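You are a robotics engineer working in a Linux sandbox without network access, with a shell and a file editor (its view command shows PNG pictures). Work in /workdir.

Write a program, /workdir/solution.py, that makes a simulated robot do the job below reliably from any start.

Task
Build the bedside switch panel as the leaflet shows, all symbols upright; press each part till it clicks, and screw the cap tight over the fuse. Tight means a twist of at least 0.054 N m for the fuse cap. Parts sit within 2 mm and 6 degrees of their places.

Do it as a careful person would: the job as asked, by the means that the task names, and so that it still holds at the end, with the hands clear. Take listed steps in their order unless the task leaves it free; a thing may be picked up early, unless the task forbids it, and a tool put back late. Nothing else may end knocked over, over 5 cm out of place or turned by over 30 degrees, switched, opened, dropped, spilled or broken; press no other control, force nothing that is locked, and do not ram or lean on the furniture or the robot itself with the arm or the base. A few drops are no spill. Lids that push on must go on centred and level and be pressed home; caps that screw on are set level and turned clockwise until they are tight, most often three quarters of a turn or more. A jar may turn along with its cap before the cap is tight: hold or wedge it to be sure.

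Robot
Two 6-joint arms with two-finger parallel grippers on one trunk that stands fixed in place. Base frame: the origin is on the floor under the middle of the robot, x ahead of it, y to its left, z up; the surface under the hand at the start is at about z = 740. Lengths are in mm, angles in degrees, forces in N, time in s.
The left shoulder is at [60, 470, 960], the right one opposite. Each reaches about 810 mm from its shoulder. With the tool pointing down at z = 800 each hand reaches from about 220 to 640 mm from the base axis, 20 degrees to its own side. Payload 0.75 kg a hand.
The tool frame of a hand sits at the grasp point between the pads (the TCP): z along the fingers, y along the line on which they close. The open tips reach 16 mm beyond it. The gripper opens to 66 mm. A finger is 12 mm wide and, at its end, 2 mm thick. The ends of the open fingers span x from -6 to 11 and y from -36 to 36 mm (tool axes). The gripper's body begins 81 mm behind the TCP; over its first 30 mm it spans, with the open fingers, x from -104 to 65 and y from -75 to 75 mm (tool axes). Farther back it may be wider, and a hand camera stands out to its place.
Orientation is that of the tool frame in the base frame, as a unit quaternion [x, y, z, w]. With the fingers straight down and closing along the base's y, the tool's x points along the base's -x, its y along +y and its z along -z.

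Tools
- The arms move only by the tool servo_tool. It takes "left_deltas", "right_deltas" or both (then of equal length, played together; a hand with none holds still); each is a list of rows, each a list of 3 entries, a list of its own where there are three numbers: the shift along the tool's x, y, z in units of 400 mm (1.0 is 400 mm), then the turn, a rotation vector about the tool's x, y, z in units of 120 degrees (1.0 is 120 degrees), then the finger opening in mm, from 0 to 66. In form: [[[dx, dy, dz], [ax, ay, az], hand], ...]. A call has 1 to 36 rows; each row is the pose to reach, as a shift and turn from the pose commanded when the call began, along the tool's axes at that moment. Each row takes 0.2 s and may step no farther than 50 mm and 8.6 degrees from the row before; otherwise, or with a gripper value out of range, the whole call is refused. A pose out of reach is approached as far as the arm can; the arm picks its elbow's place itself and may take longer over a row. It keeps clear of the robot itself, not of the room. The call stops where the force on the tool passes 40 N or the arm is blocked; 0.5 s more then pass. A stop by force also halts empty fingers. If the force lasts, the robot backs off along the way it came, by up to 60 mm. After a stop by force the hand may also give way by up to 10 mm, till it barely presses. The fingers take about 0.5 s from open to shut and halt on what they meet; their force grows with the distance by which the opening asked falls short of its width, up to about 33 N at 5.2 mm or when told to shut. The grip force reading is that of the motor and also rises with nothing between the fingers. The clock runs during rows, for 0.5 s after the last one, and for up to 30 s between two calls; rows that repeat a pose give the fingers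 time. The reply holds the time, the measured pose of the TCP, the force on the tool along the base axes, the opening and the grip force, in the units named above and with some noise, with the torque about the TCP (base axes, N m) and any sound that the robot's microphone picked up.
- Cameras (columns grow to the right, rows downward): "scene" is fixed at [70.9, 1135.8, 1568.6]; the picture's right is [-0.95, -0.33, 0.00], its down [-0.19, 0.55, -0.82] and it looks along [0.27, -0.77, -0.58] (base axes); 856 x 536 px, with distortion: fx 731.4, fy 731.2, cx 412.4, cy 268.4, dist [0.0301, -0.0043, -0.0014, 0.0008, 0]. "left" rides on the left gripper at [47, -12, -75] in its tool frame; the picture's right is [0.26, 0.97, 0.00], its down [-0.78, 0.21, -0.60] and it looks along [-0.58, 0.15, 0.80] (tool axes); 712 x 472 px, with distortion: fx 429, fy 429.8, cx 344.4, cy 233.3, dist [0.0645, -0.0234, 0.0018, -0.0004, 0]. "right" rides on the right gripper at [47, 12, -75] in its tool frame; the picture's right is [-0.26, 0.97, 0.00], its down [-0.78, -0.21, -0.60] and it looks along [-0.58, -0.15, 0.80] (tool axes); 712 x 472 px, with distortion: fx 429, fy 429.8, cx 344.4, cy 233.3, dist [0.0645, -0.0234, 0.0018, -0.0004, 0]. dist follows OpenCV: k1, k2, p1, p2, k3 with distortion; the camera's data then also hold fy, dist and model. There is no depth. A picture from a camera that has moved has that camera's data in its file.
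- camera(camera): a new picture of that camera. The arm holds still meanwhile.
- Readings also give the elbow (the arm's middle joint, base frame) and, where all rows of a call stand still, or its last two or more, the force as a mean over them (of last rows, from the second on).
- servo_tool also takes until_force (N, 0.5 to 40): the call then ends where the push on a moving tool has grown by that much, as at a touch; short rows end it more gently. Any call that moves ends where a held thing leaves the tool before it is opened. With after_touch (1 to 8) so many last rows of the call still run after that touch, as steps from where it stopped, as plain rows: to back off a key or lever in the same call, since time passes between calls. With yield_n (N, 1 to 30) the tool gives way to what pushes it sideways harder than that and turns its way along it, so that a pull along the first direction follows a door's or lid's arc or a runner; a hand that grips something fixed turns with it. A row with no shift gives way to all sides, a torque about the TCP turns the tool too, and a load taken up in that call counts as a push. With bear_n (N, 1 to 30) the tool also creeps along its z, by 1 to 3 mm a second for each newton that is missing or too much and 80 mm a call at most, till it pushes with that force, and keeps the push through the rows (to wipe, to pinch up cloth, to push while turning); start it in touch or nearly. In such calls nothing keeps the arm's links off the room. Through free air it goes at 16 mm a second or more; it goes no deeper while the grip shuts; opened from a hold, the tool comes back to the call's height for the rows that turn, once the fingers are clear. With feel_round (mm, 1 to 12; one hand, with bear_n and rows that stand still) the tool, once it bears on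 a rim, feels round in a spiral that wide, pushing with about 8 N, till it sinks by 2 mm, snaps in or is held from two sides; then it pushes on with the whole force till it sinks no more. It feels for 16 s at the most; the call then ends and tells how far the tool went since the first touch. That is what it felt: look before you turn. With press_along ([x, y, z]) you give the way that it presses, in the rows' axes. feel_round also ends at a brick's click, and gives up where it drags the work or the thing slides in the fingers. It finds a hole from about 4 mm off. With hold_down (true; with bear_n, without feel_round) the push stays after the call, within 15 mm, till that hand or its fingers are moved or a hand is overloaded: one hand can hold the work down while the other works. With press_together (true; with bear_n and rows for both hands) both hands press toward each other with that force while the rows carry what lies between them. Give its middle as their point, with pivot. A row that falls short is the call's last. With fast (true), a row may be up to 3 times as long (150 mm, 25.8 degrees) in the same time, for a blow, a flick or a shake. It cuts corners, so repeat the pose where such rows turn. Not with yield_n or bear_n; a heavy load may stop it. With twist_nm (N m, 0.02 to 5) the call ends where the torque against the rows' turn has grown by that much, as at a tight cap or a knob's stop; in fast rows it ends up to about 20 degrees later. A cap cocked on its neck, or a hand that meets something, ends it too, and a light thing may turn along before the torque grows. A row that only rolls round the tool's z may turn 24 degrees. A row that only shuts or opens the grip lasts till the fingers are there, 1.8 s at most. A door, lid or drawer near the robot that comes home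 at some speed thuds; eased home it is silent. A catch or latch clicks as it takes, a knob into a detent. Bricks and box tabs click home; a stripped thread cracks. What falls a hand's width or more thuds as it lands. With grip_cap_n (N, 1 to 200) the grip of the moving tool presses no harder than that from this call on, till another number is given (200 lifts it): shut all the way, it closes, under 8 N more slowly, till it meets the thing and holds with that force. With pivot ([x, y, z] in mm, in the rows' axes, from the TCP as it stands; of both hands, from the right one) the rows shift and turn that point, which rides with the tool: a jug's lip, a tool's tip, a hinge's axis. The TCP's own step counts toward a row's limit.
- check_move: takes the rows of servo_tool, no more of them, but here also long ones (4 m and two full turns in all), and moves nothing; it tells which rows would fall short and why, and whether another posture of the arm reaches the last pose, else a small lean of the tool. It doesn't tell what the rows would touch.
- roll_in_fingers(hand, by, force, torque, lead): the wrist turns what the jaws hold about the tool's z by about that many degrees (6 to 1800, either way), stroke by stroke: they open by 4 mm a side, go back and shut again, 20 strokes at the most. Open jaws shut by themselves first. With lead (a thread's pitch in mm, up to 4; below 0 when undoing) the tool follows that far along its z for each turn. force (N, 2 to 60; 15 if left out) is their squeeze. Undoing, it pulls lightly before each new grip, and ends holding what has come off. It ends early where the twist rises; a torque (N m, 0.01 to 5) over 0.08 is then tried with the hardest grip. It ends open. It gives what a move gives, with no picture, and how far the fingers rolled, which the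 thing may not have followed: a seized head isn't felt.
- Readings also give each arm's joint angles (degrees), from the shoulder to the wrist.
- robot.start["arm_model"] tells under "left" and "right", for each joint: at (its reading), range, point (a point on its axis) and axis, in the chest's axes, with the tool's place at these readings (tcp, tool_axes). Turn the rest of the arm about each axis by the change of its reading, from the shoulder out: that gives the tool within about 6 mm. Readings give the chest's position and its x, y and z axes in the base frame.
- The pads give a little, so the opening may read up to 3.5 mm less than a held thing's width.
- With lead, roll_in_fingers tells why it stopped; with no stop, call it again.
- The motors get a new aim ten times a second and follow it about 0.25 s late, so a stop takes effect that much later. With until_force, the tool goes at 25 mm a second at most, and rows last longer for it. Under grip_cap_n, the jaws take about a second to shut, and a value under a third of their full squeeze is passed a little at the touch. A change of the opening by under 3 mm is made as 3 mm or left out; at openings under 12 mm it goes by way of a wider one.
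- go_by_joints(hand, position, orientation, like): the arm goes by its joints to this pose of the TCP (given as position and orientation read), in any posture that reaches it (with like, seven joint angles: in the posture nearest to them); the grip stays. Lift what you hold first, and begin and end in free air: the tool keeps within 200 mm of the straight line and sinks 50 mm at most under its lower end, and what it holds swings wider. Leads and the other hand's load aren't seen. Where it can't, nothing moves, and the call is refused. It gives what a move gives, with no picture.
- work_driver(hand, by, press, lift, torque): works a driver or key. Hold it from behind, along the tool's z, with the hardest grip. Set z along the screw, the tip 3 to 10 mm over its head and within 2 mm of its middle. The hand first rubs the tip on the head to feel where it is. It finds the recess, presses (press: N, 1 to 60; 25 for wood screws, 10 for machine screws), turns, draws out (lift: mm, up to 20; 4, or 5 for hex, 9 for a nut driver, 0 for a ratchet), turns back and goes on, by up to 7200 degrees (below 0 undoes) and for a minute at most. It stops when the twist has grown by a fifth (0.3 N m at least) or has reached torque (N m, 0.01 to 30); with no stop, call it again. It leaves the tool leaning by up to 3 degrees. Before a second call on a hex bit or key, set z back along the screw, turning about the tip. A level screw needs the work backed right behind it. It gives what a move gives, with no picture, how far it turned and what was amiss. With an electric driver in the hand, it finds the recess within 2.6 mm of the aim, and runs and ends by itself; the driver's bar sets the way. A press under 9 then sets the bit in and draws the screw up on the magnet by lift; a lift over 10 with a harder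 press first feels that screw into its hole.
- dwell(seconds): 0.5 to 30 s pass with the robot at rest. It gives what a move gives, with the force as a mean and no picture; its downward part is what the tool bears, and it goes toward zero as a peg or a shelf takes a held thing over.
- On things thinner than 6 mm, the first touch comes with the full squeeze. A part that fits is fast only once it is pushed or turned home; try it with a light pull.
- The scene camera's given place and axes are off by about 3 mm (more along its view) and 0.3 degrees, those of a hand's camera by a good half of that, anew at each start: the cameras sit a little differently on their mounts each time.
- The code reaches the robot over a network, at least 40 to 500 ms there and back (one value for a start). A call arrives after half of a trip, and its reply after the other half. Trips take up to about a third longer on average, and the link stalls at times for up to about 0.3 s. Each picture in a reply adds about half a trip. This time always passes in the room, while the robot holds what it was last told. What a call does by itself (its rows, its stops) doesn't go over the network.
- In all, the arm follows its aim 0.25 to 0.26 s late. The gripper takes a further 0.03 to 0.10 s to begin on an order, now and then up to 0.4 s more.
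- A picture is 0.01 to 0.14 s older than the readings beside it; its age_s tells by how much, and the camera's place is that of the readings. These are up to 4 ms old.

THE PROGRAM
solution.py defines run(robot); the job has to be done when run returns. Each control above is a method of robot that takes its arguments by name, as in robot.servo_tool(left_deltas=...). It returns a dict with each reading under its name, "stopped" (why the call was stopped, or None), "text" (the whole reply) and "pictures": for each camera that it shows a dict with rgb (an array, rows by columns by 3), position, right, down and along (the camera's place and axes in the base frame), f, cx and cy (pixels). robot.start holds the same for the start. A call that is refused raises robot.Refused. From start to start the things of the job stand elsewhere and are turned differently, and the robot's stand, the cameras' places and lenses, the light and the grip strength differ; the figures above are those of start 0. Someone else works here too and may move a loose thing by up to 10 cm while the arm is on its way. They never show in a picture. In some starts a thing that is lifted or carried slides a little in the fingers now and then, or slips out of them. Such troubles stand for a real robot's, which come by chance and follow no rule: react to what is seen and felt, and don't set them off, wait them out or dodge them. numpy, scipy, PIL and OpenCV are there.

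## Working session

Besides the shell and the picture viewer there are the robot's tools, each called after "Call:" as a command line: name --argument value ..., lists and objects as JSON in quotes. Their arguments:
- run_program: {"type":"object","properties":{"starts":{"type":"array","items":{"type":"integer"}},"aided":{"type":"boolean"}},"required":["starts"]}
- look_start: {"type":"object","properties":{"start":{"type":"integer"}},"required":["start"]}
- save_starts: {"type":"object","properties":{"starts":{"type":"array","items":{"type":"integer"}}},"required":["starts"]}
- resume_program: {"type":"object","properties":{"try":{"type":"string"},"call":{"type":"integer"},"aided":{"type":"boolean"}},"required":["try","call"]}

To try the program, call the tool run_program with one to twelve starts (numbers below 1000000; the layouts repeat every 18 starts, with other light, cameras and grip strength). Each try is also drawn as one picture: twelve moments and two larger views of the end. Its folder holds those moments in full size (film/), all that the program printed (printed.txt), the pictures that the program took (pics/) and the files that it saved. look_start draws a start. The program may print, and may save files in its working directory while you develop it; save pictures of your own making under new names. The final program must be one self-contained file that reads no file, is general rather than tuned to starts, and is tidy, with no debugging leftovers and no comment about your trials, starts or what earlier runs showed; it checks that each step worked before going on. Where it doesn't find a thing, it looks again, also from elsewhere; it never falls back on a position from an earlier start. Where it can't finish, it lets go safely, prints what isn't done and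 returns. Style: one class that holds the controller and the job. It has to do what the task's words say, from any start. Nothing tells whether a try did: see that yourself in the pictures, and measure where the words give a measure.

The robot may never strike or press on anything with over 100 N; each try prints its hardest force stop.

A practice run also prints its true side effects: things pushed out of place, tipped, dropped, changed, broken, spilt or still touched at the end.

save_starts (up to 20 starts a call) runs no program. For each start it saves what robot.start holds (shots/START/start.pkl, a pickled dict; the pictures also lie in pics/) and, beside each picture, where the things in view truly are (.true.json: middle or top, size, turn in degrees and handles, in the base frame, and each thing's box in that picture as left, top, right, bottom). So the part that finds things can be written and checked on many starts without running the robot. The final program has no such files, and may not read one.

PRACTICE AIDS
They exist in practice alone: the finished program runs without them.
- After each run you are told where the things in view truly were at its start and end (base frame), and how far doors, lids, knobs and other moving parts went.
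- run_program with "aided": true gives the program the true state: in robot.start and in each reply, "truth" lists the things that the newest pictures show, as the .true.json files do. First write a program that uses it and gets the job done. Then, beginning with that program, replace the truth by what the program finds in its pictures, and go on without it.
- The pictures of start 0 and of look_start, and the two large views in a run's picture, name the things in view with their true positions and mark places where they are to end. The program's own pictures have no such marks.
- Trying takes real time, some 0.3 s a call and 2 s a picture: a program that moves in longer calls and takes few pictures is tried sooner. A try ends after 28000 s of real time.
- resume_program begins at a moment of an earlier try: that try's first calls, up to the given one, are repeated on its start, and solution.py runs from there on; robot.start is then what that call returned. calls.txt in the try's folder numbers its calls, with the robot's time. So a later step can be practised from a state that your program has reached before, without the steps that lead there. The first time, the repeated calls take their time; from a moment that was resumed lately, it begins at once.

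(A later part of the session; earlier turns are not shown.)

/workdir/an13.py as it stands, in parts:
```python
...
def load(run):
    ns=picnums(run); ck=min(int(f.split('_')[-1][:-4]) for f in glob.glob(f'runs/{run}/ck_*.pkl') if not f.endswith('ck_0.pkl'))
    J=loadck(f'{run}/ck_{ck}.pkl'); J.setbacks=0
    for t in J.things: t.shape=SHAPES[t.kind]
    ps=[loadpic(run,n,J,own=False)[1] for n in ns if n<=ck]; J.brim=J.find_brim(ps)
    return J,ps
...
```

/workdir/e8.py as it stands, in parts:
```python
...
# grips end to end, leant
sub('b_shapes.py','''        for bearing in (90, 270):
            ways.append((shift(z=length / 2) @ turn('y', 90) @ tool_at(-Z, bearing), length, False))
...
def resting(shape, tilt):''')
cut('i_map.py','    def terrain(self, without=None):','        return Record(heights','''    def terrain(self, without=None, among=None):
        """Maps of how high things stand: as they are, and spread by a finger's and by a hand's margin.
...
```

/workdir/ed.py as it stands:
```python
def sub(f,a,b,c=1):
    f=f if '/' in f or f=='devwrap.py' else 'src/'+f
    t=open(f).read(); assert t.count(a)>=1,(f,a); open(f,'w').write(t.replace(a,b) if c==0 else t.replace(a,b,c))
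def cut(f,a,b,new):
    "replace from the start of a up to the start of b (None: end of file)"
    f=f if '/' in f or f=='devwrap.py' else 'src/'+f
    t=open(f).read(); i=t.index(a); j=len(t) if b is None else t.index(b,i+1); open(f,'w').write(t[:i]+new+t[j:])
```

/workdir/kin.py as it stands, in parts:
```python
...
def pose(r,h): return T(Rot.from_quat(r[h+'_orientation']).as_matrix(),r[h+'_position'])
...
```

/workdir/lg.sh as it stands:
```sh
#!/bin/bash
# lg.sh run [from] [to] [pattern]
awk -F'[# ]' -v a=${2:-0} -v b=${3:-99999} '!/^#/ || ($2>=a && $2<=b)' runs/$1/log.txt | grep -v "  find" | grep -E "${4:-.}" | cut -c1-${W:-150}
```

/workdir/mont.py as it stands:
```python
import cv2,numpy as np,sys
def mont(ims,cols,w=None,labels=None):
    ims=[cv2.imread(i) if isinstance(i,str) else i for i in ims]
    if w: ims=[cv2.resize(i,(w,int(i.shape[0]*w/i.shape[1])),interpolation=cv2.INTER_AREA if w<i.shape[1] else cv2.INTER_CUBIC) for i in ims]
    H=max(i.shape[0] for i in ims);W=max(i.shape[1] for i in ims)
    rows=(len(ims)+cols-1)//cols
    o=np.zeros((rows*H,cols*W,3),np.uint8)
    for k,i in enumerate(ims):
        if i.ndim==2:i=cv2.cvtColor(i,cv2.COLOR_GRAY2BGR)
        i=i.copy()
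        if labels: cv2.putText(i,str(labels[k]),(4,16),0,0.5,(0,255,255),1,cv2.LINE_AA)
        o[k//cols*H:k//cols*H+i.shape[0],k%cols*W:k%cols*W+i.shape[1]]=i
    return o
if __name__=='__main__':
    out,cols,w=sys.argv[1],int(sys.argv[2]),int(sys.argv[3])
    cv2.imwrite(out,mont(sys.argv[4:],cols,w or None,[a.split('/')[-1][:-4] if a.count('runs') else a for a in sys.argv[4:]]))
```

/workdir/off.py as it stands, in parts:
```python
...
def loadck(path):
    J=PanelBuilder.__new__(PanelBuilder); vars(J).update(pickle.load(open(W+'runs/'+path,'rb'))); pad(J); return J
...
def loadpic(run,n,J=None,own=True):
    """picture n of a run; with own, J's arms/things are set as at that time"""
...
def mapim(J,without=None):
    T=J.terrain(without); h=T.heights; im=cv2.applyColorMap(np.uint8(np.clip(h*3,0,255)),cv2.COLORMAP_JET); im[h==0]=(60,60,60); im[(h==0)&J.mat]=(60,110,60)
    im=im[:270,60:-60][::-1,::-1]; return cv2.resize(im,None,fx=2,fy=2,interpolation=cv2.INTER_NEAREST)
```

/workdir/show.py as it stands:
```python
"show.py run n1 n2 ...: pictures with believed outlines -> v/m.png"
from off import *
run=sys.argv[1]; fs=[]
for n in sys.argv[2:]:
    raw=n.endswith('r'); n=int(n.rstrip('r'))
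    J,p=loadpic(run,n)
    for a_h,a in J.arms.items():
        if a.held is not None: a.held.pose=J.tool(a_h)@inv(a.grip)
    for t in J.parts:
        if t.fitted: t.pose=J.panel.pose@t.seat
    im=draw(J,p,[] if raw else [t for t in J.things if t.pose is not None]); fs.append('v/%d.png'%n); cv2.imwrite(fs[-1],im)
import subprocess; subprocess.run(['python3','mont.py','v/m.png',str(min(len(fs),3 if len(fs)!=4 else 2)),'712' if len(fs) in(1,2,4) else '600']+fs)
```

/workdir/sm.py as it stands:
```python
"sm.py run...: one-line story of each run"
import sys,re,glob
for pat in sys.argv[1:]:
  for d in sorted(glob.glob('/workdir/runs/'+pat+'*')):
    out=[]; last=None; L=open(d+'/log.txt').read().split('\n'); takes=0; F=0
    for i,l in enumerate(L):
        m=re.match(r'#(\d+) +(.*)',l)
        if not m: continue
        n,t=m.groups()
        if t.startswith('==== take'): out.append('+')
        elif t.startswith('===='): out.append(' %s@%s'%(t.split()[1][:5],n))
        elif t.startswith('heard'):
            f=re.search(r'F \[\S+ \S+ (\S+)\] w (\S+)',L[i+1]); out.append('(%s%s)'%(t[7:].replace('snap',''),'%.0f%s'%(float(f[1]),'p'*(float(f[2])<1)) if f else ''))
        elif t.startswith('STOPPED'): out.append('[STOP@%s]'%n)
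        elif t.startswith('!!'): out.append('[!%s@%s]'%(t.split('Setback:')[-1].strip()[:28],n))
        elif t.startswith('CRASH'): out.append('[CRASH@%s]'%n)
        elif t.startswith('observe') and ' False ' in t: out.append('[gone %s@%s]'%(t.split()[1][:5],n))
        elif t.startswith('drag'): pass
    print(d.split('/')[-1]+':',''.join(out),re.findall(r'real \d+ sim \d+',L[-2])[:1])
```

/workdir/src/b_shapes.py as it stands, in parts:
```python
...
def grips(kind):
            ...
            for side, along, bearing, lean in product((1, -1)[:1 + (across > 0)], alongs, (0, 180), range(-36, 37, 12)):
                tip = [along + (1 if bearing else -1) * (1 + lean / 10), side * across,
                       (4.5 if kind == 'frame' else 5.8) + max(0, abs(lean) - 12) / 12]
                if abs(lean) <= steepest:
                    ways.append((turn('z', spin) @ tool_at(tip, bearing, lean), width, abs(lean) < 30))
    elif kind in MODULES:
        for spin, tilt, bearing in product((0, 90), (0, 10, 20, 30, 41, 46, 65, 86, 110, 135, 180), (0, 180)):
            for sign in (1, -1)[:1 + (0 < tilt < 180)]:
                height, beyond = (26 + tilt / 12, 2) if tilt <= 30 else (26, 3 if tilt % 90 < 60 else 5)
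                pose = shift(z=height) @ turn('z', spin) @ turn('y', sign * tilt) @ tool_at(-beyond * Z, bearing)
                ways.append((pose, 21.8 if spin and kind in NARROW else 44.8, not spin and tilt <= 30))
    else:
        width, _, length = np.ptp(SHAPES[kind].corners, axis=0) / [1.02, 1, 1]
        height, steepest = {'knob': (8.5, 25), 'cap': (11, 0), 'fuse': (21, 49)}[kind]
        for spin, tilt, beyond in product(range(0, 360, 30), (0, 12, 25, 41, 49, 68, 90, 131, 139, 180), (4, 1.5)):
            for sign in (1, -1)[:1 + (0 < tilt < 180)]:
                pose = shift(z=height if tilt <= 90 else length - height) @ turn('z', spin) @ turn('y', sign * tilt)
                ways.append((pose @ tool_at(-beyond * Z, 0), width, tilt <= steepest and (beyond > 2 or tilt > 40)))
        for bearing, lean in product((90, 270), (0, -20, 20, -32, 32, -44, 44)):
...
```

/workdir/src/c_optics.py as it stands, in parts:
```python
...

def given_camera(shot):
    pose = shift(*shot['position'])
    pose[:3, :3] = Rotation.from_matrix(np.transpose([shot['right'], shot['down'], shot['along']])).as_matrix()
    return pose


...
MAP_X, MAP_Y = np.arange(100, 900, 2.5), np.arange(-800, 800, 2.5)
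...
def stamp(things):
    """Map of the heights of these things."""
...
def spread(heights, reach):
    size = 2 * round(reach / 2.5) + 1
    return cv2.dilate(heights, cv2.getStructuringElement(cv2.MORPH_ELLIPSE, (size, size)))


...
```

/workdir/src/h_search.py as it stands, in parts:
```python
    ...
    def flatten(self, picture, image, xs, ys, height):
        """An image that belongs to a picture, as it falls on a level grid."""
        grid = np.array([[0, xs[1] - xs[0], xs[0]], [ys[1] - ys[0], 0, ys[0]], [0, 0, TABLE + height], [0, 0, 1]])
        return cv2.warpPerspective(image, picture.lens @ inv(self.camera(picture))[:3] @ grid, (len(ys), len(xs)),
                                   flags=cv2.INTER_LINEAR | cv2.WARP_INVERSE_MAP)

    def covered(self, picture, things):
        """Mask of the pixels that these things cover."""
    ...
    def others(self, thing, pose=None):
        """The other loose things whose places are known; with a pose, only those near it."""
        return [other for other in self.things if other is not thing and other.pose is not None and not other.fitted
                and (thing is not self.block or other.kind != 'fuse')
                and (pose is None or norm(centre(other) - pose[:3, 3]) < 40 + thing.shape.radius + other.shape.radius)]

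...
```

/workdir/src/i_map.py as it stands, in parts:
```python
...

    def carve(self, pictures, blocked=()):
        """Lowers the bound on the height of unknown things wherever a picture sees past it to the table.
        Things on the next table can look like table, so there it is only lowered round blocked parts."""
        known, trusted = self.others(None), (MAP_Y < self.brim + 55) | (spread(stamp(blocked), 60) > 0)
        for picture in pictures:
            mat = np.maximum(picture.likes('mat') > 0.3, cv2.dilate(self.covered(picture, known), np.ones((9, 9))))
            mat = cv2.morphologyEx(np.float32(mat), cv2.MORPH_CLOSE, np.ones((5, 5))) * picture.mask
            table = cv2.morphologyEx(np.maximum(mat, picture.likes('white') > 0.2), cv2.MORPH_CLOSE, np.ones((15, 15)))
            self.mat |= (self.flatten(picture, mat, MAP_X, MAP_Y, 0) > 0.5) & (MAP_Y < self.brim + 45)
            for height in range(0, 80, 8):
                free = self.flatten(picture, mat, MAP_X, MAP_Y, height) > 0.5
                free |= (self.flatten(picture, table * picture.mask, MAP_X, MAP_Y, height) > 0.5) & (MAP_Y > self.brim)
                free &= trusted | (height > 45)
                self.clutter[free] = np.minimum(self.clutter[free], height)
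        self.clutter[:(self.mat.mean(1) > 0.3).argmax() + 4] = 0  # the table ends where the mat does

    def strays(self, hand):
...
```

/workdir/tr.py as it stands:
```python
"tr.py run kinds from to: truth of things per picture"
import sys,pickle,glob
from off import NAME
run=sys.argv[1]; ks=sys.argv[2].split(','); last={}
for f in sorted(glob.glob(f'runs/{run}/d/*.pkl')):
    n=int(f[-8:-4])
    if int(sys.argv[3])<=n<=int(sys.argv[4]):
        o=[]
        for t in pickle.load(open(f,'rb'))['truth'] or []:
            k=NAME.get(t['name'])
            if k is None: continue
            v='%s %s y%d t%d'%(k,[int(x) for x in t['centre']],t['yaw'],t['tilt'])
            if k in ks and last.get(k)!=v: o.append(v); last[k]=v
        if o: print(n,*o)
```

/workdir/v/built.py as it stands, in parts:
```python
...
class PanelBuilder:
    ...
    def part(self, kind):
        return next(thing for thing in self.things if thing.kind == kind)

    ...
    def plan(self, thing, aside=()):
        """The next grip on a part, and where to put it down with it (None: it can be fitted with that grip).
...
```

Call:
run_program --starts '[14,19,22,26]' --aided true

```text
start 14: the program ran to its end; ended at 1549 s after 992 calls; force stops 0; side effects: brek nuts tipped; brek nuts was pushed out of place; picture: runs/069_start14/film.png
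truly, at the start (base frame, mm): switch panel base middle [610.0, -205.0, 766.0], turned -97.0 degrees; fuse middle [449.0, -564.0, 756.0], turned -115.0 degrees; grid frame middle [583.0, 40.0, 745.0], turned -83.0 degrees; light switch middle [337.0, 29.0, 751.0], turned 136.0 degrees; light switch middle [407.0, -370.0, 751.0], turned 140.0 degrees; lamp switch middle [390.0, -219.0, 751.0], turned 6.0 degrees; cooling switch middle [525.0, 193.0, 751.0], turned -68.0 degrees; fan regulator middle [357.0, -296.0, 761.0], turned -12.0 degrees; socket module middle [439.0, 194.0, 756.0], turned -153.0 degrees; charger module middle [433.0, -5.0, 751.0], turned 67.0 degrees; privacy switch middle [445.0, 70.0, 751.0], turned -123.0 degrees; housekeeping switch middle [308.0, -422.0, 751.0], turned 41.0 degrees; fuse holder middle [340.0, 132.0, 751.0], turned -75.0 degrees; fuse cap middle [621.0, -379.0, 759.0], turned -176.0 degrees; cover plate middle [614.0, -454.0, 745.0], turned -95.0 degrees; regulator knob middle [471.0, -342.0, 747.0], turned 63.0 degrees
truly, at the end (base frame, mm): switch panel base middle [366.0, -56.0, 766.0], turned -97.0 degrees; fuse middle [325.0, -108.0, 811.0], turned -44.0 degrees; grid frame middle [366.0, -56.0, 793.0], turned -97.0 degrees; cooling switch middle [400.0, -71.0, 795.0], turned -97.0 degrees; fan regulator middle [395.0, -105.0, 798.0], turned -97.0 degrees; housekeeping switch middle [327.0, -85.0, 795.0], turned -97.0 degrees; fuse holder middle [325.0, -107.0, 795.0], turned -97.0 degrees; fuse cap middle [325.0, -107.0, 818.0], turned -78.0 degrees; cover plate middle [366.0, -56.0, 799.0], turned -97.0 degrees; breakfast box left side middle [362.0, 521.0, 742.0], turned to 0.0 degrees (shut 90.0, open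 0.0); fuse block middle [408.0, -545.0, 745.0], turned -114.0 degrees; breakfast box left front ear middle [362.0, 408.0, 741.0], turned to 0.0 degrees (shut 90.0, open 0.0); breakfast box left back ear middle [362.0, 632.0, 742.0], turned to 0.0 degrees (shut 90.0, open 0.0); breakfast box middle [489.0, 521.0, 742.0], turned 0.0 degrees; vane middle [377.0, -738.0, 778.0], turned -90.0 degrees; breakfast box front wall middle [489.0, 409.0, 741.0], turned to 0.0 degrees (shut 90.0, open 0.0)
truly, parts that move: breakfast box left front ear turns from 90 (shut) to 0 (open) degrees: -0 at the start, -0 to -0 on the way, 0 at the end; breakfast box left side turns from 90 (shut) to 0 (open) degrees: 0 at the start, 0 to 0 on the way, 0 at the end; breakfast box left back ear turns from 90 (shut) to 0 (open) degrees: 0 at the start, 0 to 0 on the way, 0 at the end; breakfast box front wall turns from 90 (shut) to 0 (open) degrees: 0 at the start, 0 to 0 on the way, 0 at the end
frame it lies askew
cooling there is no way to take it
cooling the fingers missed it
cooling the fingers missed it
The panel is built.

start 19: the program ran to its end; ended at 1633 s after 921 calls; force stops 0; side effects: none; picture: runs/069_start19/film.png
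truly, at the start (base frame, mm): switch panel base middle [579.0, 184.0, 766.0], turned -92.0 degrees; fuse middle [436.0, -114.0, 756.0], turned -91.0 degrees; grid frame middle [552.0, 446.0, 745.0], turned 72.0 degrees; light switch middle [340.0, 308.0, 751.0], turned -19.0 degrees; light switch middle [341.0, 145.0, 751.0], turned 3.0 degrees; lamp switch middle [365.0, 75.0, 751.0], turned -13.0 degrees; cooling switch middle [420.0, 178.0, 751.0], turned -90.0 degrees; fan regulator middle [414.0, -5.0, 761.0], turned 136.0 degrees; socket module middle [388.0, 539.0, 755.0], turned -173.0 degrees; charger module middle [377.0, -260.0, 751.0], turned -30.0 degrees; privacy switch middle [401.0, 409.0, 751.0], turned 75.0 degrees; housekeeping switch middle [446.0, 112.0, 751.0], turned -65.0 degrees; fuse holder middle [321.0, 400.0, 751.0], turned -36.0 degrees; fuse cap middle [354.0, 238.0, 749.0], turned 88.0 degrees; cover plate middle [559.0, -66.0, 745.0], turned -92.0 degrees; regulator knob middle [307.0, 80.0, 747.0], turned 173.0 degrees
truly, at the end (base frame, mm): switch panel base middle [378.0, 140.0, 766.0], turned -92.0 degrees; light switch middle [414.0, 172.0, 795.0], turned -92.0 degrees; light switch middle [415.0, 195.0, 795.0], turned -92.0 degrees; lamp switch middle [413.0, 150.0, 795.0], turned -91.0 degrees; cooling switch middle [413.0, 127.0, 795.0], turned -93.0 degrees; fan regulator middle [411.0, 93.0, 798.0], turned -92.0 degrees; socket module middle [345.0, 186.0, 793.0], turned -92.0 degrees; charger module middle [343.0, 152.0, 793.0], turned -92.0 degrees; privacy switch middle [343.0, 130.0, 795.0], turned -92.0 degrees; housekeeping switch middle [342.0, 107.0, 795.0], turned -92.0 degrees; fuse holder middle [341.0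, 85.0, 795.0], turned -92.0 degrees; fuse cap middle [341.0, 85.0, 818.0], turned 13.0 degrees; cover plate middle [378.0, 140.0, 799.0], turned -92.0 degrees; regulator knob middle [411.0, 93.0, 816.0], turned -171.0 degrees; vane middle [377.0, -382.0, 778.0], turned -90.0 degrees; link bar middle [366.0, -650.0, 763.0], turned -90.0 degrees
The panel is built.

start 22: the program ran to its end; ended at 1458 s after 942 calls; force stops 0; side effects: none; picture: runs/069_start22/film.png
truly, at the start (base frame, mm): switch panel base middle [552.0, -8.0, 766.0], turned -83.0 degrees; fuse middle [360.0, -325.0, 756.0], turned -91.0 degrees; grid frame middle [516.0, 228.0, 745.0], turned 92.0 degrees; light switch middle [453.0, 380.0, 751.0], turned -86.0 degrees; light switch middle [375.0, -160.0, 751.0], turned 180.0 degrees; lamp switch middle [397.0, 65.0, 751.0], turned 23.0 degrees; cooling switch middle [386.0, 354.0, 751.0], turned 74.0 degrees; fan regulator middle [285.0, -204.0, 761.0], turned -154.0 degrees; socket module middle [355.0, 229.0, 755.0], turned -84.0 degrees; charger module middle [392.0, -15.0, 751.0], turned 68.0 degrees; privacy switch middle [295.0, 68.0, 751.0], turned 107.0 degrees; housekeeping switch middle [367.0, -85.0, 751.0], turned 25.0 degrees; fuse holder middle [292.0, 346.0, 751.0], turned -155.0 degrees; fuse cap middle [325.0, -377.0, 748.0], turned 178.0 degrees; cover plate middle [536.0, -247.0, 745.0], turned 92.0 degrees; regulator knob middle [384.0, -229.0, 747.0], turned -178.0 degrees
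truly, at the end (base frame, mm): switch panel base middle [341.0, -20.0, 766.0], turned -95.0 degrees; grid frame middle [341.0, -20.0, 793.0], turned -94.0 degrees; light switch middle [379.0, 11.0, 795.0], turned -94.0 degrees; light switch middle [380.0, 33.0, 795.0], turned -94.0 degrees; lamp switch middle [377.0, -12.0, 795.0], turned -95.0 degrees; cooling switch middle [375.0, -34.0, 795.0], turned -94.0 degrees; fan regulator middle [372.0, -68.0, 798.0], turned -95.0 degrees; socket module middle [310.0, 27.0, 793.0], turned -95.0 degrees; charger module middle [307.0, -6.0, 793.0], turned -95.0 degrees; privacy switch middle [305.0, -29.0, 795.0], turned -95.0 degrees; housekeeping switch middle [303.0, -51.0, 795.0], turned -95.0 degrees; fuse holder middle [302.0, -74.0, 795.0], turned -95.0 degrees; fuse cap middle [302.0, -74.0, 818.0], turned 21.0 degrees; cover plate middle [341.0, -20.0, 799.0], turned 85.0 degrees; regulator knob middle [372.0, -68.0, 816.0], turned 137.0 degrees; vane middle [327.0, -538.0, 778.0], turned -90.0 degrees
holder there is no way to take it
holder the fingers missed it
cap there is no way to take it
The panel is built.

start 26: the program ran to its end; ended at 1387 s after 854 calls; force stops 0; side effects: none; picture: runs/069_start26/film.png
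truly, at the start (base frame, mm): switch panel base middle [586.0, 119.0, 766.0], turned -14.0 degrees; fuse middle [410.0, -194.0, 756.0], turned -95.0 degrees; grid frame middle [572.0, 361.0, 745.0], turned -166.0 degrees; light switch middle [393.0, 232.0, 751.0], turned -26.0 degrees; light switch middle [320.0, 13.0, 751.0], turned -166.0 degrees; lamp switch middle [387.0, 73.0, 751.0], turned -5.0 degrees; cooling switch middle [346.0, 141.0, 751.0], turned -16.0 degrees; fan regulator middle [371.0, -306.0, 761.0], turned 62.0 degrees; socket module middle [410.0, 385.0, 755.0], turned 114.0 degrees; charger module middle [329.0, -92.0, 751.0], turned 135.0 degrees; privacy switch middle [358.0, 463.0, 751.0], turned -149.0 degrees; housekeeping switch middle [415.0, 140.0, 751.0], turned -158.0 degrees; fuse holder middle [420.0, -29.0, 751.0], turned -9.0 degrees; fuse cap middle [331.0, -186.0, 759.0], turned -119.0 degrees; cover plate middle [586.0, -185.0, 745.0], turned -75.0 degrees; regulator knob middle [578.0, -194.0, 757.0], turned 94.0 degrees
truly, at the end (base frame, mm): switch panel base middle [372.0, 54.0, 766.0], turned -93.0 degrees; fuse middle [335.0, 0.0, 811.0], turned -113.0 degrees; grid frame middle [372.0, 54.0, 793.0], turned -93.0 degrees; lamp switch middle [408.0, 64.0, 795.0], turned -93.0 degrees; cooling switch middle [407.0, 41.0, 795.0], turned -93.0 degrees; fan regulator middle [405.0, 7.0, 798.0], turned -93.0 degrees; charger module middle [338.0, 67.0, 793.0], turned -93.0 degrees; privacy switch middle [337.0, 45.0, 795.0], turned -93.0 degrees; housekeeping switch middle [336.0, 23.0, 795.0], turned -93.0 degrees; fuse holder middle [334.0, 0.0, 795.0], turned -93.0 degrees; fuse cap middle [334.0, 0.0, 818.0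], turned -114.0 degrees; cover plate middle [372.0, 54.0, 799.0], turned -93.0 degrees; regulator knob middle [405.0, 7.0, 816.0], turned 115.0 degrees; vane middle [377.0, -482.0, 778.0], turned -90.0 degrees; vane middle [377.0, -438.0, 778.0], turned -90.0 degrees; pickle pot middle [424.0, 567.0, 759.0], turned -90.0 degrees
cover it slipped out of the fingers
The panel is built.
```

```bash
cd /workdir; python3 sm.py 069; grep FINAL runs/069*/log.txt; W=170 ./lg.sh 069_start14 330 470 | grep -v "slide push" | head -50
```

```text
069_start14:  surve@0 base@65++++ frame@159+ inser@182[!it lies askew@206]+ inser@214(23) light@229 inser@236(27) light@254+ inser@276(22) lamp@293+ inser@311(21) cooli@326[!there is no way to take it@326][gone cooli@333]+[!the fingers missed it@349]+[!the fingers missed it@358]++++ inser@410(19p) regul@437 inser@443() socke@463 inser@469(29) charg@487+ inser@504(24) priva@522+++ inser@569(17p) house@595++ inser@626(30p) holde@654++ inser@689(22p) cover@717+ inser@738(34p) fuse@777 inser@784 cap@820 inser@827 turn@834 knob@968 inser@973(22) clear@988 end@992 end@992 ['real 1729 sim 1549']
069_start19:  surve@0[gone cap@66] base@66+++++++++ frame@257 inser@267() light@280+ inser@300(20) light@316+ inser@335(18) lamp@349 inser@356(22) cooli@374+ inser@397(15) regul@413 inser@422(26p) socke@450 inser@456(22) charg@472+ inser@498(35p) priva@529+ inser@550(24) house@568 inser@577(24) holde@596++ inser@633(26p) cover@660 inser@670(27p) fuse@720 inser@727 cap@740 inser@748 turn@757 knob@895 inser@902(17) clear@916 end@921 end@921 ['real 1790 sim 1633']
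069_start22:  surve@0 base@67+++++ frame@177 inser@185() light@203+ inser@226(22) light@244++ inser@278(21) lamp@295+ inser@319(13) cooli@334++ inser@368(28p) regul@399 inser@409(19) socke@428 inser@436(17) charg@453+ inser@473(16p) priva@513 inser@521(27) house@541+ inser@561(30p) holde@587[!there is no way to take it@587]+[!the fingers missed it@601]+[gone holde@603]++ inser@644(29) cover@662 inser@672(22p) fuse@708 inser@715 cap@730[!there is no way to take it@730]++ inser@772 turn@781 knob@917 inser@926(13) clear@938 end@942 end@942 ['real 1613 sim 1458']
069_start26:  surve@0 base@67+++++++++ frame@233 inser@240(22) light@257+ inser@276(32p) light@305+ inser@327(33p) lamp@356+ inser@377(21) cooli@394 inser@401(24) regul@419 inser@426(29p) socke@452 inser@460(20) charg@476 inser@483(21) priva@499++ inser@531(26) house@550+ inser@568(18) holde@581 inser@591(27) cover@605+ inser@625[STOP@626][!it slipped out of the finger@626]+ inser@645(34p) fuse@671 inser@677 cap@690 inser@695 turn@704 knob@833 inser@838(16) clear@850 end@854 end@854 ['real 1533 sim 1387']
runs/069_start14/log.txt:#990 FINAL []
runs/069_start19/log.txt:#919 FINAL []
runs/069_start22/log.txt:#940 FINAL []
runs/069_start26/log.txt:#852 FINAL []
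#333   observe cooling False 0.17/506 [528.2 181.1 9.5] y-68.8 t86.0  moved 0.0 0.0 | true cooling d=[-8.1 -46.7 -0.3] y-87 t86 z739.0
#343   observe cooling True 0.72/354 [528.6 229.7 9.5] y-86.5 t86.0  moved 0.3 0.2 | true cooling d=[-2.4 2.9 -0.3] y-87 t86 z739.0
#343   hindrance of cooling None
#343 ==== take cooling real 735 sim 597
#343   plan cooling left lean 0 q [25.0 47.0 74.0 -1.0 58.0 119.0] -> [508.0 68.0 9.5] y-80.0 t86.0 1.5s
#345   observe cooling True 0.76/134 [529.0 228.6 9.5] y-86.5 t86.0  moved 1.1 0.0 | true cooling d=[-2.1 1.9 -0.3] y-87 t86 z739.0
#349 !! SETBACK <run_path>.Setback: the fingers missed it
#349 ==== take cooling real 744 sim 608
#349   plan cooling left lean 0 q [25.0 48.0 74.0 -1.0 59.0 -61.0] -> [508.0 68.0 9.5] y-80.0 t86.0 1.7s
#351   observe cooling True 0.70/152 [528.9 226.4 9.5] y-86.7 t86.0  moved 2.2 0.2 | true cooling d=[-2.1 3.7 -0.3] y-87 t86 z739.0
#358 !! SETBACK <run_path>.Setback: the fingers missed it
#358 ==== take cooling real 759 sim 626
#358   plan cooling left lean 0 q [25.0 48.0 74.0 -1.0 59.0 -61.0] -> [508.0 68.0 9.5] y-80.0 t86.0 1.6s
#360   observe cooling True 0.80/183 [521.4 204.6 9.5] y-131.4 t86.0 known moved 23.0 44.8 | true cooling d=[-2.2 2.6 -0.3] y-132 t86 z739.0
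#360   plan cooling left lean 0 q [28.0 52.0 65.0 -1.0 63.0 -104.0] -> [508.0 68.0 9.5] y-80.0 t86.0 1.7s
#362   observe cooling True 0.75/152 [521.7 204.3 9.5] y-131.7 t86.0 known moved 0.5 0.2 | true cooling d=[-1.8 2.3 -0.3] y-132 t86 z739.0
#369   hold cooling w 43.9 0.86/126 [0.5 -0.2 -0.0 -0.1 0.6 -0.5] | true cooling d=[-2.0 3.1 0.5] y-83 t86 z759.0
#373 ==== take cooling real 780 sim 646
#373   plan cooling left lean 40 q [30.0 49.0 83.0 58.0 35.0 -95.0] -> [520.0 85.0 0.0] y80.0 t0.0 1.5s
#375   observe cooling True 0.79/163 [509.7 67.5 9.5] y-80.1 t86.0 known moved 1.2 0.1 | true cooling d=[-1.3 2.6 -0.3] y-80 t86 z739.0
#383   hold cooling w 43.9 0.77/141 [1.4 0.0 0.3 -1.0 0.2 -1.0] | true cooling d=[-1.7 1.8 0.4] y79 t1 z761.0
#387 ==== take cooling real 803 sim 670
#387   plan cooling left lean 10 q [42.0 59.0 49.0 -7.0 64.0 -146.0] -> [535.0 145.0 0.0] y0.0 t0.0 1.1s
#390   observe cooling True 0.70/157 [521.2 84.8 0.0] y80.4 t0.0 known moved 0.8 0.4 | true cooling d=[-1.8 2.8 -0.6] y80 t0 z740.0
#399   hold cooling w 20.7 0.80/143 [1.0 0.3 -0.2 0.1 -1.9 -0.6] | true cooling d=[-2.5 2.9 -1.0] y-1 t0 z760.0
#404 ==== take cooling real 831 sim 701
#404   plan cooling left lean 30 q [42.0 45.0 82.0 -36.0 35.0 68.0] -> None 1.3s
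#406   observe cooling True 0.69/153 [534.1 145.1 -0.0] y0.4 t0.0 known moved 0.2 0.4 | true cooling d=[-1.9 3.1 -0.7] y1 t0 z740.0
#410 ==== insert cooling real 840 sim 711
#412   hold cooling w 43.9 0.68/130 [1.0 -0.3 -0.2 -0.8 -0.2 -0.1] | true cooling d=[-2.1 2.7 -0.4] y-97 t1 z818.0
#412   aim 0.81/158 panel moved [0.4 -1.2 0.4 -0.1 0.2 -0.1]
#435     heard: snap
#437    press_on [11.2 35.0 69.7] gap 1.8 5 0
#437 ==== regulator real 877 sim 743
#437   plan regulator right lean 10 q [28.0 24.0 116.0 5.0 46.0 29.0] -> None 0.0s
#440   observe regulator True 0.75/119 [358.0 -293.5 0.0] y-11.1 t0.0 known moved 1.6 0.1 | true regulator d=[1.0 2.5 0.0] y-12 t0 z740.0
#443 ==== insert regulator real 886 sim 756
#445   hold regulator w 43.9 0.65/102 [-1.5 -0.8 -0.9 -1.7 4.7 -0.4] | true regulator d=[-0.9 0.9 1.2] y-97 t5 z816.0
#445   aim 0.78/279 panel moved [-0.4 1.2 0.2 -0.1 0.1 0.0]
#461     heard: snap
#463 ==== socket real 916 sim 779
#463   plan socket left lean 10 q [41.0 35.0 95.0 -14.0 47.0 -103.0] -> None 1.7s
#466   observe socket True 0.96/92 [437.8 195.1 -0.0] y-152.8 t0.0 known moved 2.8 0.4 | true socket d=[-1.2 1.1 -0.6] y-153 t0 z740.0
#469 ==== insert socket real 928 sim 794
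```

```bash
cd /workdir; W=170 ./lg.sh 069_start14 345 360; ls runs/069_start14/d | awk -F. '$2=="png" && $1>333 && $1<363' | tr '\n' ' '; python3 show.py 069_start14 343 345 351 360; python3 - <<'E'
import pickle,glob
for f in sorted(glob.glob('/workdir/runs/069_start14/d/*.pkl')):
    n=int(f[-8:-4])
    if n<400:
        for t in pickle.load(open(f,'rb'))['truth'] or []:
            if 'nut' in t['name'] or 'cashew' in t['name']: print(n,t)
E
```

```text
#345   observe cooling True 0.76/134 [529.0 228.6 9.5] y-86.5 t86.0  moved 1.1 0.0 | true cooling d=[-2.1 1.9 -0.3] y-87 t86 z739.0
#349 !! SETBACK <run_path>.Setback: the fingers missed it
#349 ==== take cooling real 744 sim 608
#349   plan cooling left lean 0 q [25.0 48.0 74.0 -1.0 59.0 -61.0] -> [508.0 68.0 9.5] y-80.0 t86.0 1.7s
#351   observe cooling True 0.70/152 [528.9 226.4 9.5] y-86.7 t86.0  moved 2.2 0.2 | true cooling d=[-2.1 3.7 -0.3] y-87 t86 z739.0
#358 !! SETBACK <run_path>.Setback: the fingers missed it
#358 ==== take cooling real 759 sim 626
#358   plan cooling left lean 0 q [25.0 48.0 74.0 -1.0 59.0 -61.0] -> [508.0 68.0 9.5] y-80.0 t86.0 1.6s
#360   observe cooling True 0.80/183 [521.4 204.6 9.5] y-131.4 t86.0 known moved 23.0 44.8 | true cooling d=[-2.2 2.6 -0.3] y-132 t86 z739.0
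#360   plan cooling left lean 0 q [28.0 52.0 65.0 -1.0 63.0 -104.0] -> [508.0 68.0 9.5] y-80.0 t86.0 1.7s
0335.png 0337.png 0339.png 0341.png 0343.png 0345.png 0351.png 0360.png 0362.png 40 {'name': 'cashew packet', 'centre': [546.0, 267.0, 751.0], 'size': [62.0, 44.0, 22.0], 'yaw': 3.0, 'tilt': 0, 'foot_top_z': [740.0, 762.0]}
42 {'name': 'cashew packet', 'centre': [546.0, 267.0, 751.0], 'size': [62.0, 44.0, 22.0], 'yaw': 3.0, 'tilt': 0, 'foot_top_z': [740.0, 762.0]}
```

View /workdir/v/m.png

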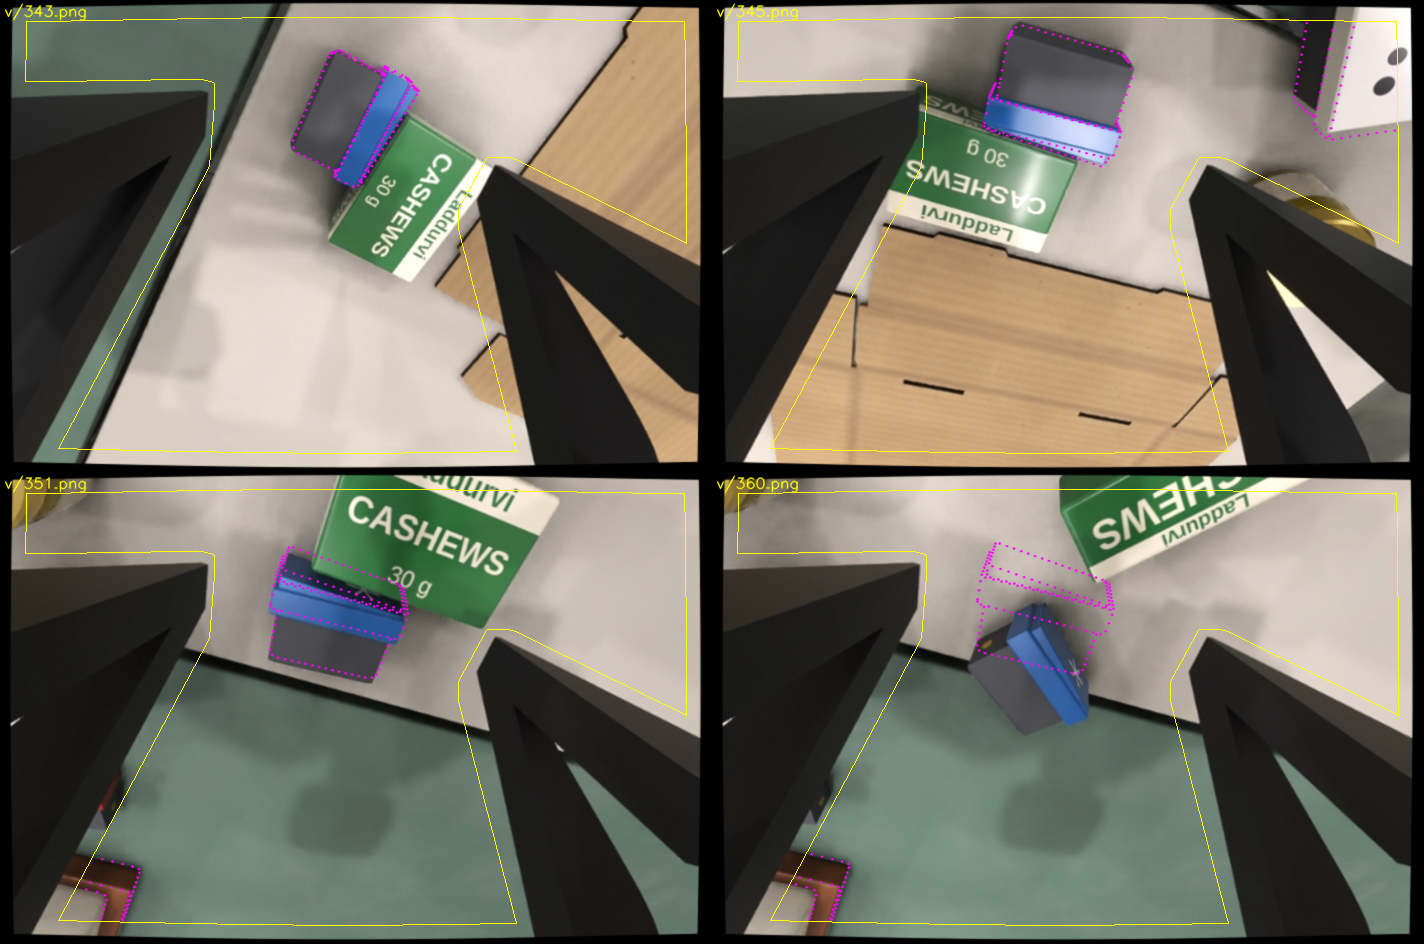

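```bash
cd /workdir; python3 - <<'E'
from ed import *
cut('i_map.py','    def carve(self','        self.clutter[:(self.mat','''    def carve(self, pictures, blocked=()):
        """Lowers the bound on the height of unknown things wherever a picture sees past it to the table.
        Things on the next table can look like table, so there it comes all the way down only round blocked parts."""
        known, near = self.others(None), spread(stamp(blocked), 60) > 0
        for picture in pictures:
            hidden, white = cv2.dilate(self.covered(picture, known), np.ones((9, 9))), picture.likes('white') > 0.2
            mat = fill(np.maximum(hidden, picture.likes('mat') > 0.3), 5) * picture.mask
            table, bare = (fill(np.maximum(image, white), 15) * picture.mask for image in (mat, hidden))
            self.mat |= (self.flatten(picture, mat, MAP_X, MAP_Y, 0) > 0.5) & (MAP_Y < self.brim + 45)
            for height in range(0, 80, 8):
                on_mat, on_table, on_bare = (self.flatten(picture, image, MAP_X, MAP_Y, height) > 0.5
                                             for image in (mat, table, bare))
                free = on_mat | on_table & (MAP_Y > self.brim)
                free &= (MAP_Y < self.brim + 55) | (height > 45) | near & on_bare
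                self.clutter[free] = np.minimum(self.clutter[free], height)
''')
sub('c_optics.py','''def given_camera(shot):''','''def fill(mask, size):
    """A mask with its gaps up to this size filled."""
    return cv2.morphologyEx(np.float32(mask), cv2.MORPH_CLOSE, np.ones((size, size)))


def given_camera(shot):''')
sub('b_shapes.py','''                height, beyond = (26 + tilt / 12, 2) if tilt <= 30 else (26, 3 if tilt % 90 < 60 else 5)
''','''                height, beyond = (26 + tilt / 12, 2) if tilt <= 30 else (26, 3 if tilt % 90 < 60 else 5)
                height -= 3 * (60 < tilt < 120)  # so that the fingers don't stand out past the face
''')
E
sed -n 1,32p src/i_map.py; cat > an30.py <<'E'
from off import *
J=loadck('069_start14/ck_326.pkl')
J2,_=loadpic('069_start14',345)
t=J.part('cooling'); t.pose=J2.part('cooling').pose
ps=[loadpic('069_start14',n,J,own=False)[1] for n in (329,331,333)]
J.clutter[spread(stamp([t]), 12) > 0] = 0
J.carve(ps,[t])
im=mapim(J); cv2.imwrite('v/map.png',cv2.resize(im[80:340,160:500],None,fx=2,fy=2,interpolation=cv2.INTER_NEAREST))
J.setbacks=1
p=J.plan(t); print(p.hand,p.width,t.pose@p.grip,p.spot)
E
ls runs/069_start14/d | awk -F. '$2=="png" && $1>320 && $1<345' | tr '\n' ' '; python3 an30.py
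```

```text
    # ------------------------------------------------------------ free room and reach

    def find_brim(self, pictures):
        """Where, on the left, the green mat gives way to the pale table beside it."""
        xs = np.arange(*AREA[:2], 10)
        mat = np.max([self.flatten(p, p.likes('mat') * p.mask, xs, MAP_Y, 0) > 0.3 for p in pictures], 0)
        return MAP_Y[mat.mean(0) > 0.3].max() - 25

    def carve(self, pictures, blocked=()):
        """Lowers the bound on the height of unknown things wherever a picture sees past it to the table.
        Things on the next table can look like table, so there it comes all the way down only round blocked parts."""
        known, near = self.others(None), spread(stamp(blocked), 60) > 0
        for picture in pictures:
            hidden, white = cv2.dilate(self.covered(picture, known), np.ones((9, 9))), picture.likes('white') > 0.2
            mat = fill(np.maximum(hidden, picture.likes('mat') > 0.3), 5) * picture.mask
            table, bare = (fill(np.maximum(image, white), 15) * picture.mask for image in (mat, hidden))
            self.mat |= (self.flatten(picture, mat, MAP_X, MAP_Y, 0) > 0.5) & (MAP_Y < self.brim + 45)
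            for height in range(0, 80, 8):
                on_mat, on_table, on_bare = (self.flatten(picture, image, MAP_X, MAP_Y, height) > 0.5
                                             for image in (mat, table, bare))
                free = on_mat | on_table & (MAP_Y > self.brim)
                free &= (MAP_Y < self.brim + 55) | (height > 45) | near & on_bare
                self.clutter[free] = np.minimum(self.clutter[free], height)
        self.clutter[:(self.mat.mean(1) > 0.3).argmax() + 4] = 0  # the table ends where the mat does

    def strays(self, hand):
        """Looks whether something lies in the base's lane that is not known to be there."""
        seen, free = np.zeros((2, *self.lane.shape))
        for picture in self.views(hand, self.berth[:3, 3], 340, ((-40, -10), (40, -10))):
            mask = picture.mask * (1 - cv2.dilate(self.covered(picture, self.others(None)), np.ones((21, 21))))
            seen += self.flatten(picture, mask, MAP_X, MAP_Y, 0)
            free += self.flatten(picture, mask * (likeness(picture.tone, 'mat', 1) > 0.2), MAP_X, MAP_Y, 0)
0329.png 0331.png 0333.png 0335.png 0337.png 0339.png 0341.png 0343.png left 44.8 [[  0.06  -1.    -0.02 527.57]
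 [ -0.91  -0.06   0.41 247.28]
 [ -0.41  -0.    -0.91 762.93]
 [  0.     0.     0.     1.  ]] [[ -0.07  -0.34   0.94 518.74]
 [  0.02  -0.94  -0.34 150.92]
 [  1.     0.     0.07 749.45]
 [  0.     0.     0.     1.  ]]
```

View /workdir/v/map.png

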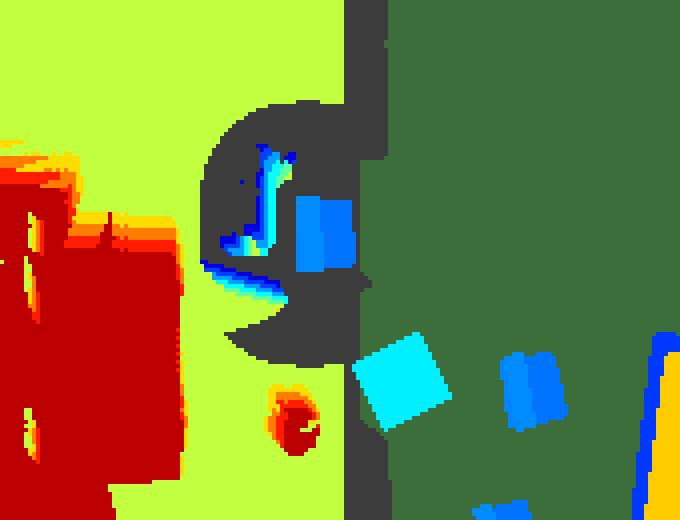

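```bash
cd /workdir; W=160 ./lg.sh 069_start14 182 214 | cut -c1-160 | head -30; W=160 ./lg.sh 069_start22 587 644 | grep -v "slide push" | head -20;  W=160 ./lg.sh 069_start26 625 645 | grep -v "slide push" | head
```

```text
#182 ==== insert frame real 481 sim 351
#184   hold frame w 28.2 0.20/227 [-0.9 -0.5 0.4 0.0 -0.0 -0.0] | true frame d=[1.7 25.0 0.6] y83 t1 z806.0
#184   aim 0.66/48 panel moved [1.2 0.3 -0.0 -0.0 -0.0 -0.2]
#186   aim 0.64/115 panel moved [-0.6 -0.6 -0.4 -0.0 0.2 0.1]
#188     slide push 0.0 miss [-1.3 1.8 -2.1] F [-4.1 6.0 2.3] w 28.2
#189     slide push 0.0 miss [0.7 -0.7 -1.8] F [0.0 -1.0 -4.0] w 28.2
#190     slide push 0.0 miss [-0.3 -0.1 -0.6] F [-0.2 0.5 -4.5] w 28.2
#191     slide push 0.0 miss [0.6 -1.3 3.5] F [-1.3 1.7 5.2] w 28.2
#192     wiggle 4 miss [1.2 -0.2 0.9] F [-2.0 3.2 9.5]
#193     slide push 2.0 miss [0.4 0.1 1.9] F [-3.9 6.5 6.2] w 28.2
#194     slide push 7.0 miss [0.7 -0.7 2.0] F [-6.9 11.4 12.8] w 28.2
#195     slide push 12.0 miss [0.7 -0.6 2.0] F [5.8 -7.1 12.2] w 28.2
#196     slide push 17.0 miss [0.9 -0.6 2.0] F [-4.6 8.9 20.9] w 28.2
#197     slide push 22.0 miss [1.0 -0.5 1.9] F [5.1 -5.2 25.6] w 28.2
#206   aloft frame True 0.08/594 off [22.5 0.4 3.3 2.3 0.1 -179.8] | true frame d=[-1.1 2.1 0.7] y83 t2 z787.0
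#206   aim 0.78/223 panel moved [0.9 0.3 0.6 -0.1 0.0 -0.0]
#206 !! SETBACK <run_path>.Setback: it lies askew
#206 ==== take frame real 528 sim 384
#206   plan frame right lean 1 q [55.0 41.0 76.0 -4.0 63.0 148.0] -> None 0.0s
#209   observe frame True 0.86/339 [365.4 -76.1 50.3] y83.1 t1.5  moved 0.6 0.0 | true frame d=[-0.6 2.0 0.7] y83 t2 z787.0
#214 ==== insert frame real 541 sim 406
#587    press_on [33.8 -35.0 69.7] gap 1.0 10 0
#587 ==== holder real 1050 sim 936
#587 !! SETBACK <run_path>.Setback: there is no way to take it
#594   observe holder True 0.83/454 [270.3 341.6 9.5] y-155.1 t86.0  moved 0.5 0.2 | true holder d=[-5.4 3.2 -0.3] y-155 t86 z739.0
#594   hindrance of holder None
#594 ==== take holder real 1064 sim 951
#594   plan holder left lean 0 q [26.0 16.0 139.0 1.0 25.0 51.0] -> [381.9 187.3 9.5] y-100.0 t86.0 1.6s
#596   observe holder True 0.87/121 [269.8 338.6 9.5] y-152.1 t86.0  moved 3.0 3.0 | true holder d=[-3.3 10.0 -0.3] y-147 t89 z740.0
#601 !! SETBACK <run_path>.Setback: the fingers missed it
#601 ==== take holder real 1073 sim 963
#601   plan holder left lean 0 q [27.0 16.0 139.0 1.0 25.0 55.0] -> [361.0 234.4 9.5] y-120.0 t86.0 1.6s
#603   observe holder False 0.07/23 [269.8 338.6 9.5] y-152.1 t86.0  moved 0.0 0.0 | true holder d=[10.7 59.0 -0.3] y-110 t86 z739.0
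#613   observe holder True 0.82/261 [263.6 273.7 9.5] y-109.8 t86.0  moved 0.2 0.1 | true holder d=[-5.3 2.6 -0.3] y-110 t86 z739.0
#613   plan holder left lean 21 q [23.0 19.0 139.0 49.0 29.0 -131.0] -> [311.2 208.5 9.5] y-140.0 t86.0 1.5s
#615   observe holder True 0.78/129 [263.1 273.1 9.5] y-109.7 t86.0 known moved 0.8 0.1 | true holder d=[-5.8 2.0 -0.3] y-110 t86 z739.0
#621   hold holder w 44.1 0.84/106 [-1.3 -0.2 1.3 -0.4 -0.2 -0.8] | true holder d=[-5.3 3.4 0.4] y-144 t86 z760.0
#626 ==== take holder real 1107 sim 1001
#626   plan holder left lean 40 q [22.0 39.0 105.0 41.0 63.0 -145.0] -> [325.0 220.0 0.0] y60.0 t0.0 1.6s
#628   observe holder True 0.78/124 [309.5 208.2 9.5] y-139.5 t86.0 known moved 1.4 0.5 | true holder d=[-5.9 2.8 -0.3] y-140 t86 z739.0
#634   hold holder w 43.7 0.64/105 [2.0 0.7 -0.3 0.4 -4.2 0.5] | true holder d=[-5.8 2.4 -0.3] y60 t0 z761.0
#625 ==== insert cover real 1159 sim 1074
#626    STOPPED stopped in row 5 (right hand): the held thing left the tool; the commanded pose is now the measured one
#626 !! SETBACK <run_path>.Setback: it slipped out of the fingers
#636   observe cover True 0.84/795 [588.0 -179.4 0.0] y-74.7 t0.0  moved 0.3 0.0 | true cover d=[6.0 6.6 -0.2] y-75 t0 z740.0
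#636 ==== take cover real 1179 sim 1094
#636   plan cover right lean 12 q [25.0 49.0 72.0 12.0 60.0 88.0] -> None 2.4s
#638   observe cover True 0.93/129 [588.8 -178.9 0.0] y-74.6 t0.0  moved 0.9 0.0 | true cover d=[6.8 7.1 -0.2] y-75 t0 z740.0
#645 ==== insert cover real 1190 sim 1109
```

```bash
cd /workdir; W=160 ./lg.sh 069_start14 159 184 | cut -c1-160 | head -30; python3 tr.py 069_start14 frame 0 215; ls runs/069_start14/d | awk -F. '$2=="png" && $1>158 && $1<190' | tr '\n' ' '
```

```text
#159 calibrate 5 share 1.00 ['[367.7 -54.3 0.0] y-97.1 t0.0']
#159 ==== frame real 434 sim 304
#159   plan frame left lean 24 q [36.0 55.0 62.0 22.0 48.0 -59.0] -> None 1.2s
#161   observe frame True 0.61/336 [553.4 87.1 -0.0] y65.6 t0.0  moved 51.3 147.8 | true frame d=[-10.6 -17.9 0.4] y-115 t0 z740.0
#161   plan frame left lean 12 q [45.0 63.0 44.0 -13.0 78.0 114.0] -> [580.0 85.0 0.0] y0.0 t0.0 1.2s
#163   observe frame True 0.78/192 [553.0 86.6 -0.0] y65.7 t0.0  moved 0.7 0.1 | true frame d=[-11.0 -18.4 0.4] y-115 t0 z740.0
#170   hold frame w 17.7 0.76/108 [0.1 0.2 0.6 0.1 -0.5 -0.0] | true frame d=[-24.1 2.4 0.3] y180 t0 z762.0
#172     slide push 0.0 miss [-0.4 -0.5 0.4] F [3.6 -3.3 7.3] w 17.7
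#174 ==== take frame real 472 sim 341
#174   plan frame left lean 24 q [42.0 63.0 47.0 -21.0 54.0 52.0] -> None 0.0s
#176   observe frame True 0.69/399 [580.3 83.5 0.0] y0.7 t0.0  moved 1.2 0.7 | true frame d=[-24.7 2.5 0.5] y-180 t0 z740.0
#182 ==== insert frame real 481 sim 351
#184   hold frame w 28.2 0.20/227 [-0.9 -0.5 0.4 0.0 -0.0 -0.0] | true frame d=[1.7 25.0 0.6] y83 t1 z806.0
#184   aim 0.66/48 panel moved [1.2 0.3 -0.0 -0.0 -0.0 -0.2]
3 frame [583, 40, 745] y-83 t0
140 frame [564, 105, 745] y-115 t0
170 frame [605, 84, 767] y180 t0
176 frame [605, 81, 745] y-180 t0
184 frame [365, -78, 812] y83 t1
186 frame [367, 44, 879] y83 t1
202 frame [366, -78, 795] y83 t2
0159.png 0161.png 0163.png 0170.png 0176.png 0184.png 0186.png 
```

```bash
cd /workdir; python3 show.py 069_start14 161 163 176 184; cat show.py
```

```text
"show.py run n1 n2 ...: pictures with believed outlines -> v/m.png"
from off import *
run=sys.argv[1]; fs=[]
for n in sys.argv[2:]:
    raw=n.endswith('r'); n=int(n.rstrip('r'))
    J,p=loadpic(run,n)
    for a_h,a in J.arms.items():
        if a.held is not None: a.held.pose=J.tool(a_h)@inv(a.grip)
    for t in J.parts:
        if t.fitted: t.pose=J.panel.pose@t.seat
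    im=draw(J,p,[] if raw else [t for t in J.things if t.pose is not None]); fs.append('v/%d.png'%n); cv2.imwrite(fs[-1],im)
import subprocess; subprocess.run(['python3','mont.py','v/m.png',str(min(len(fs),3 if len(fs)!=4 else 2)),'712' if len(fs) in(1,2,4) else '600']+fs)
```

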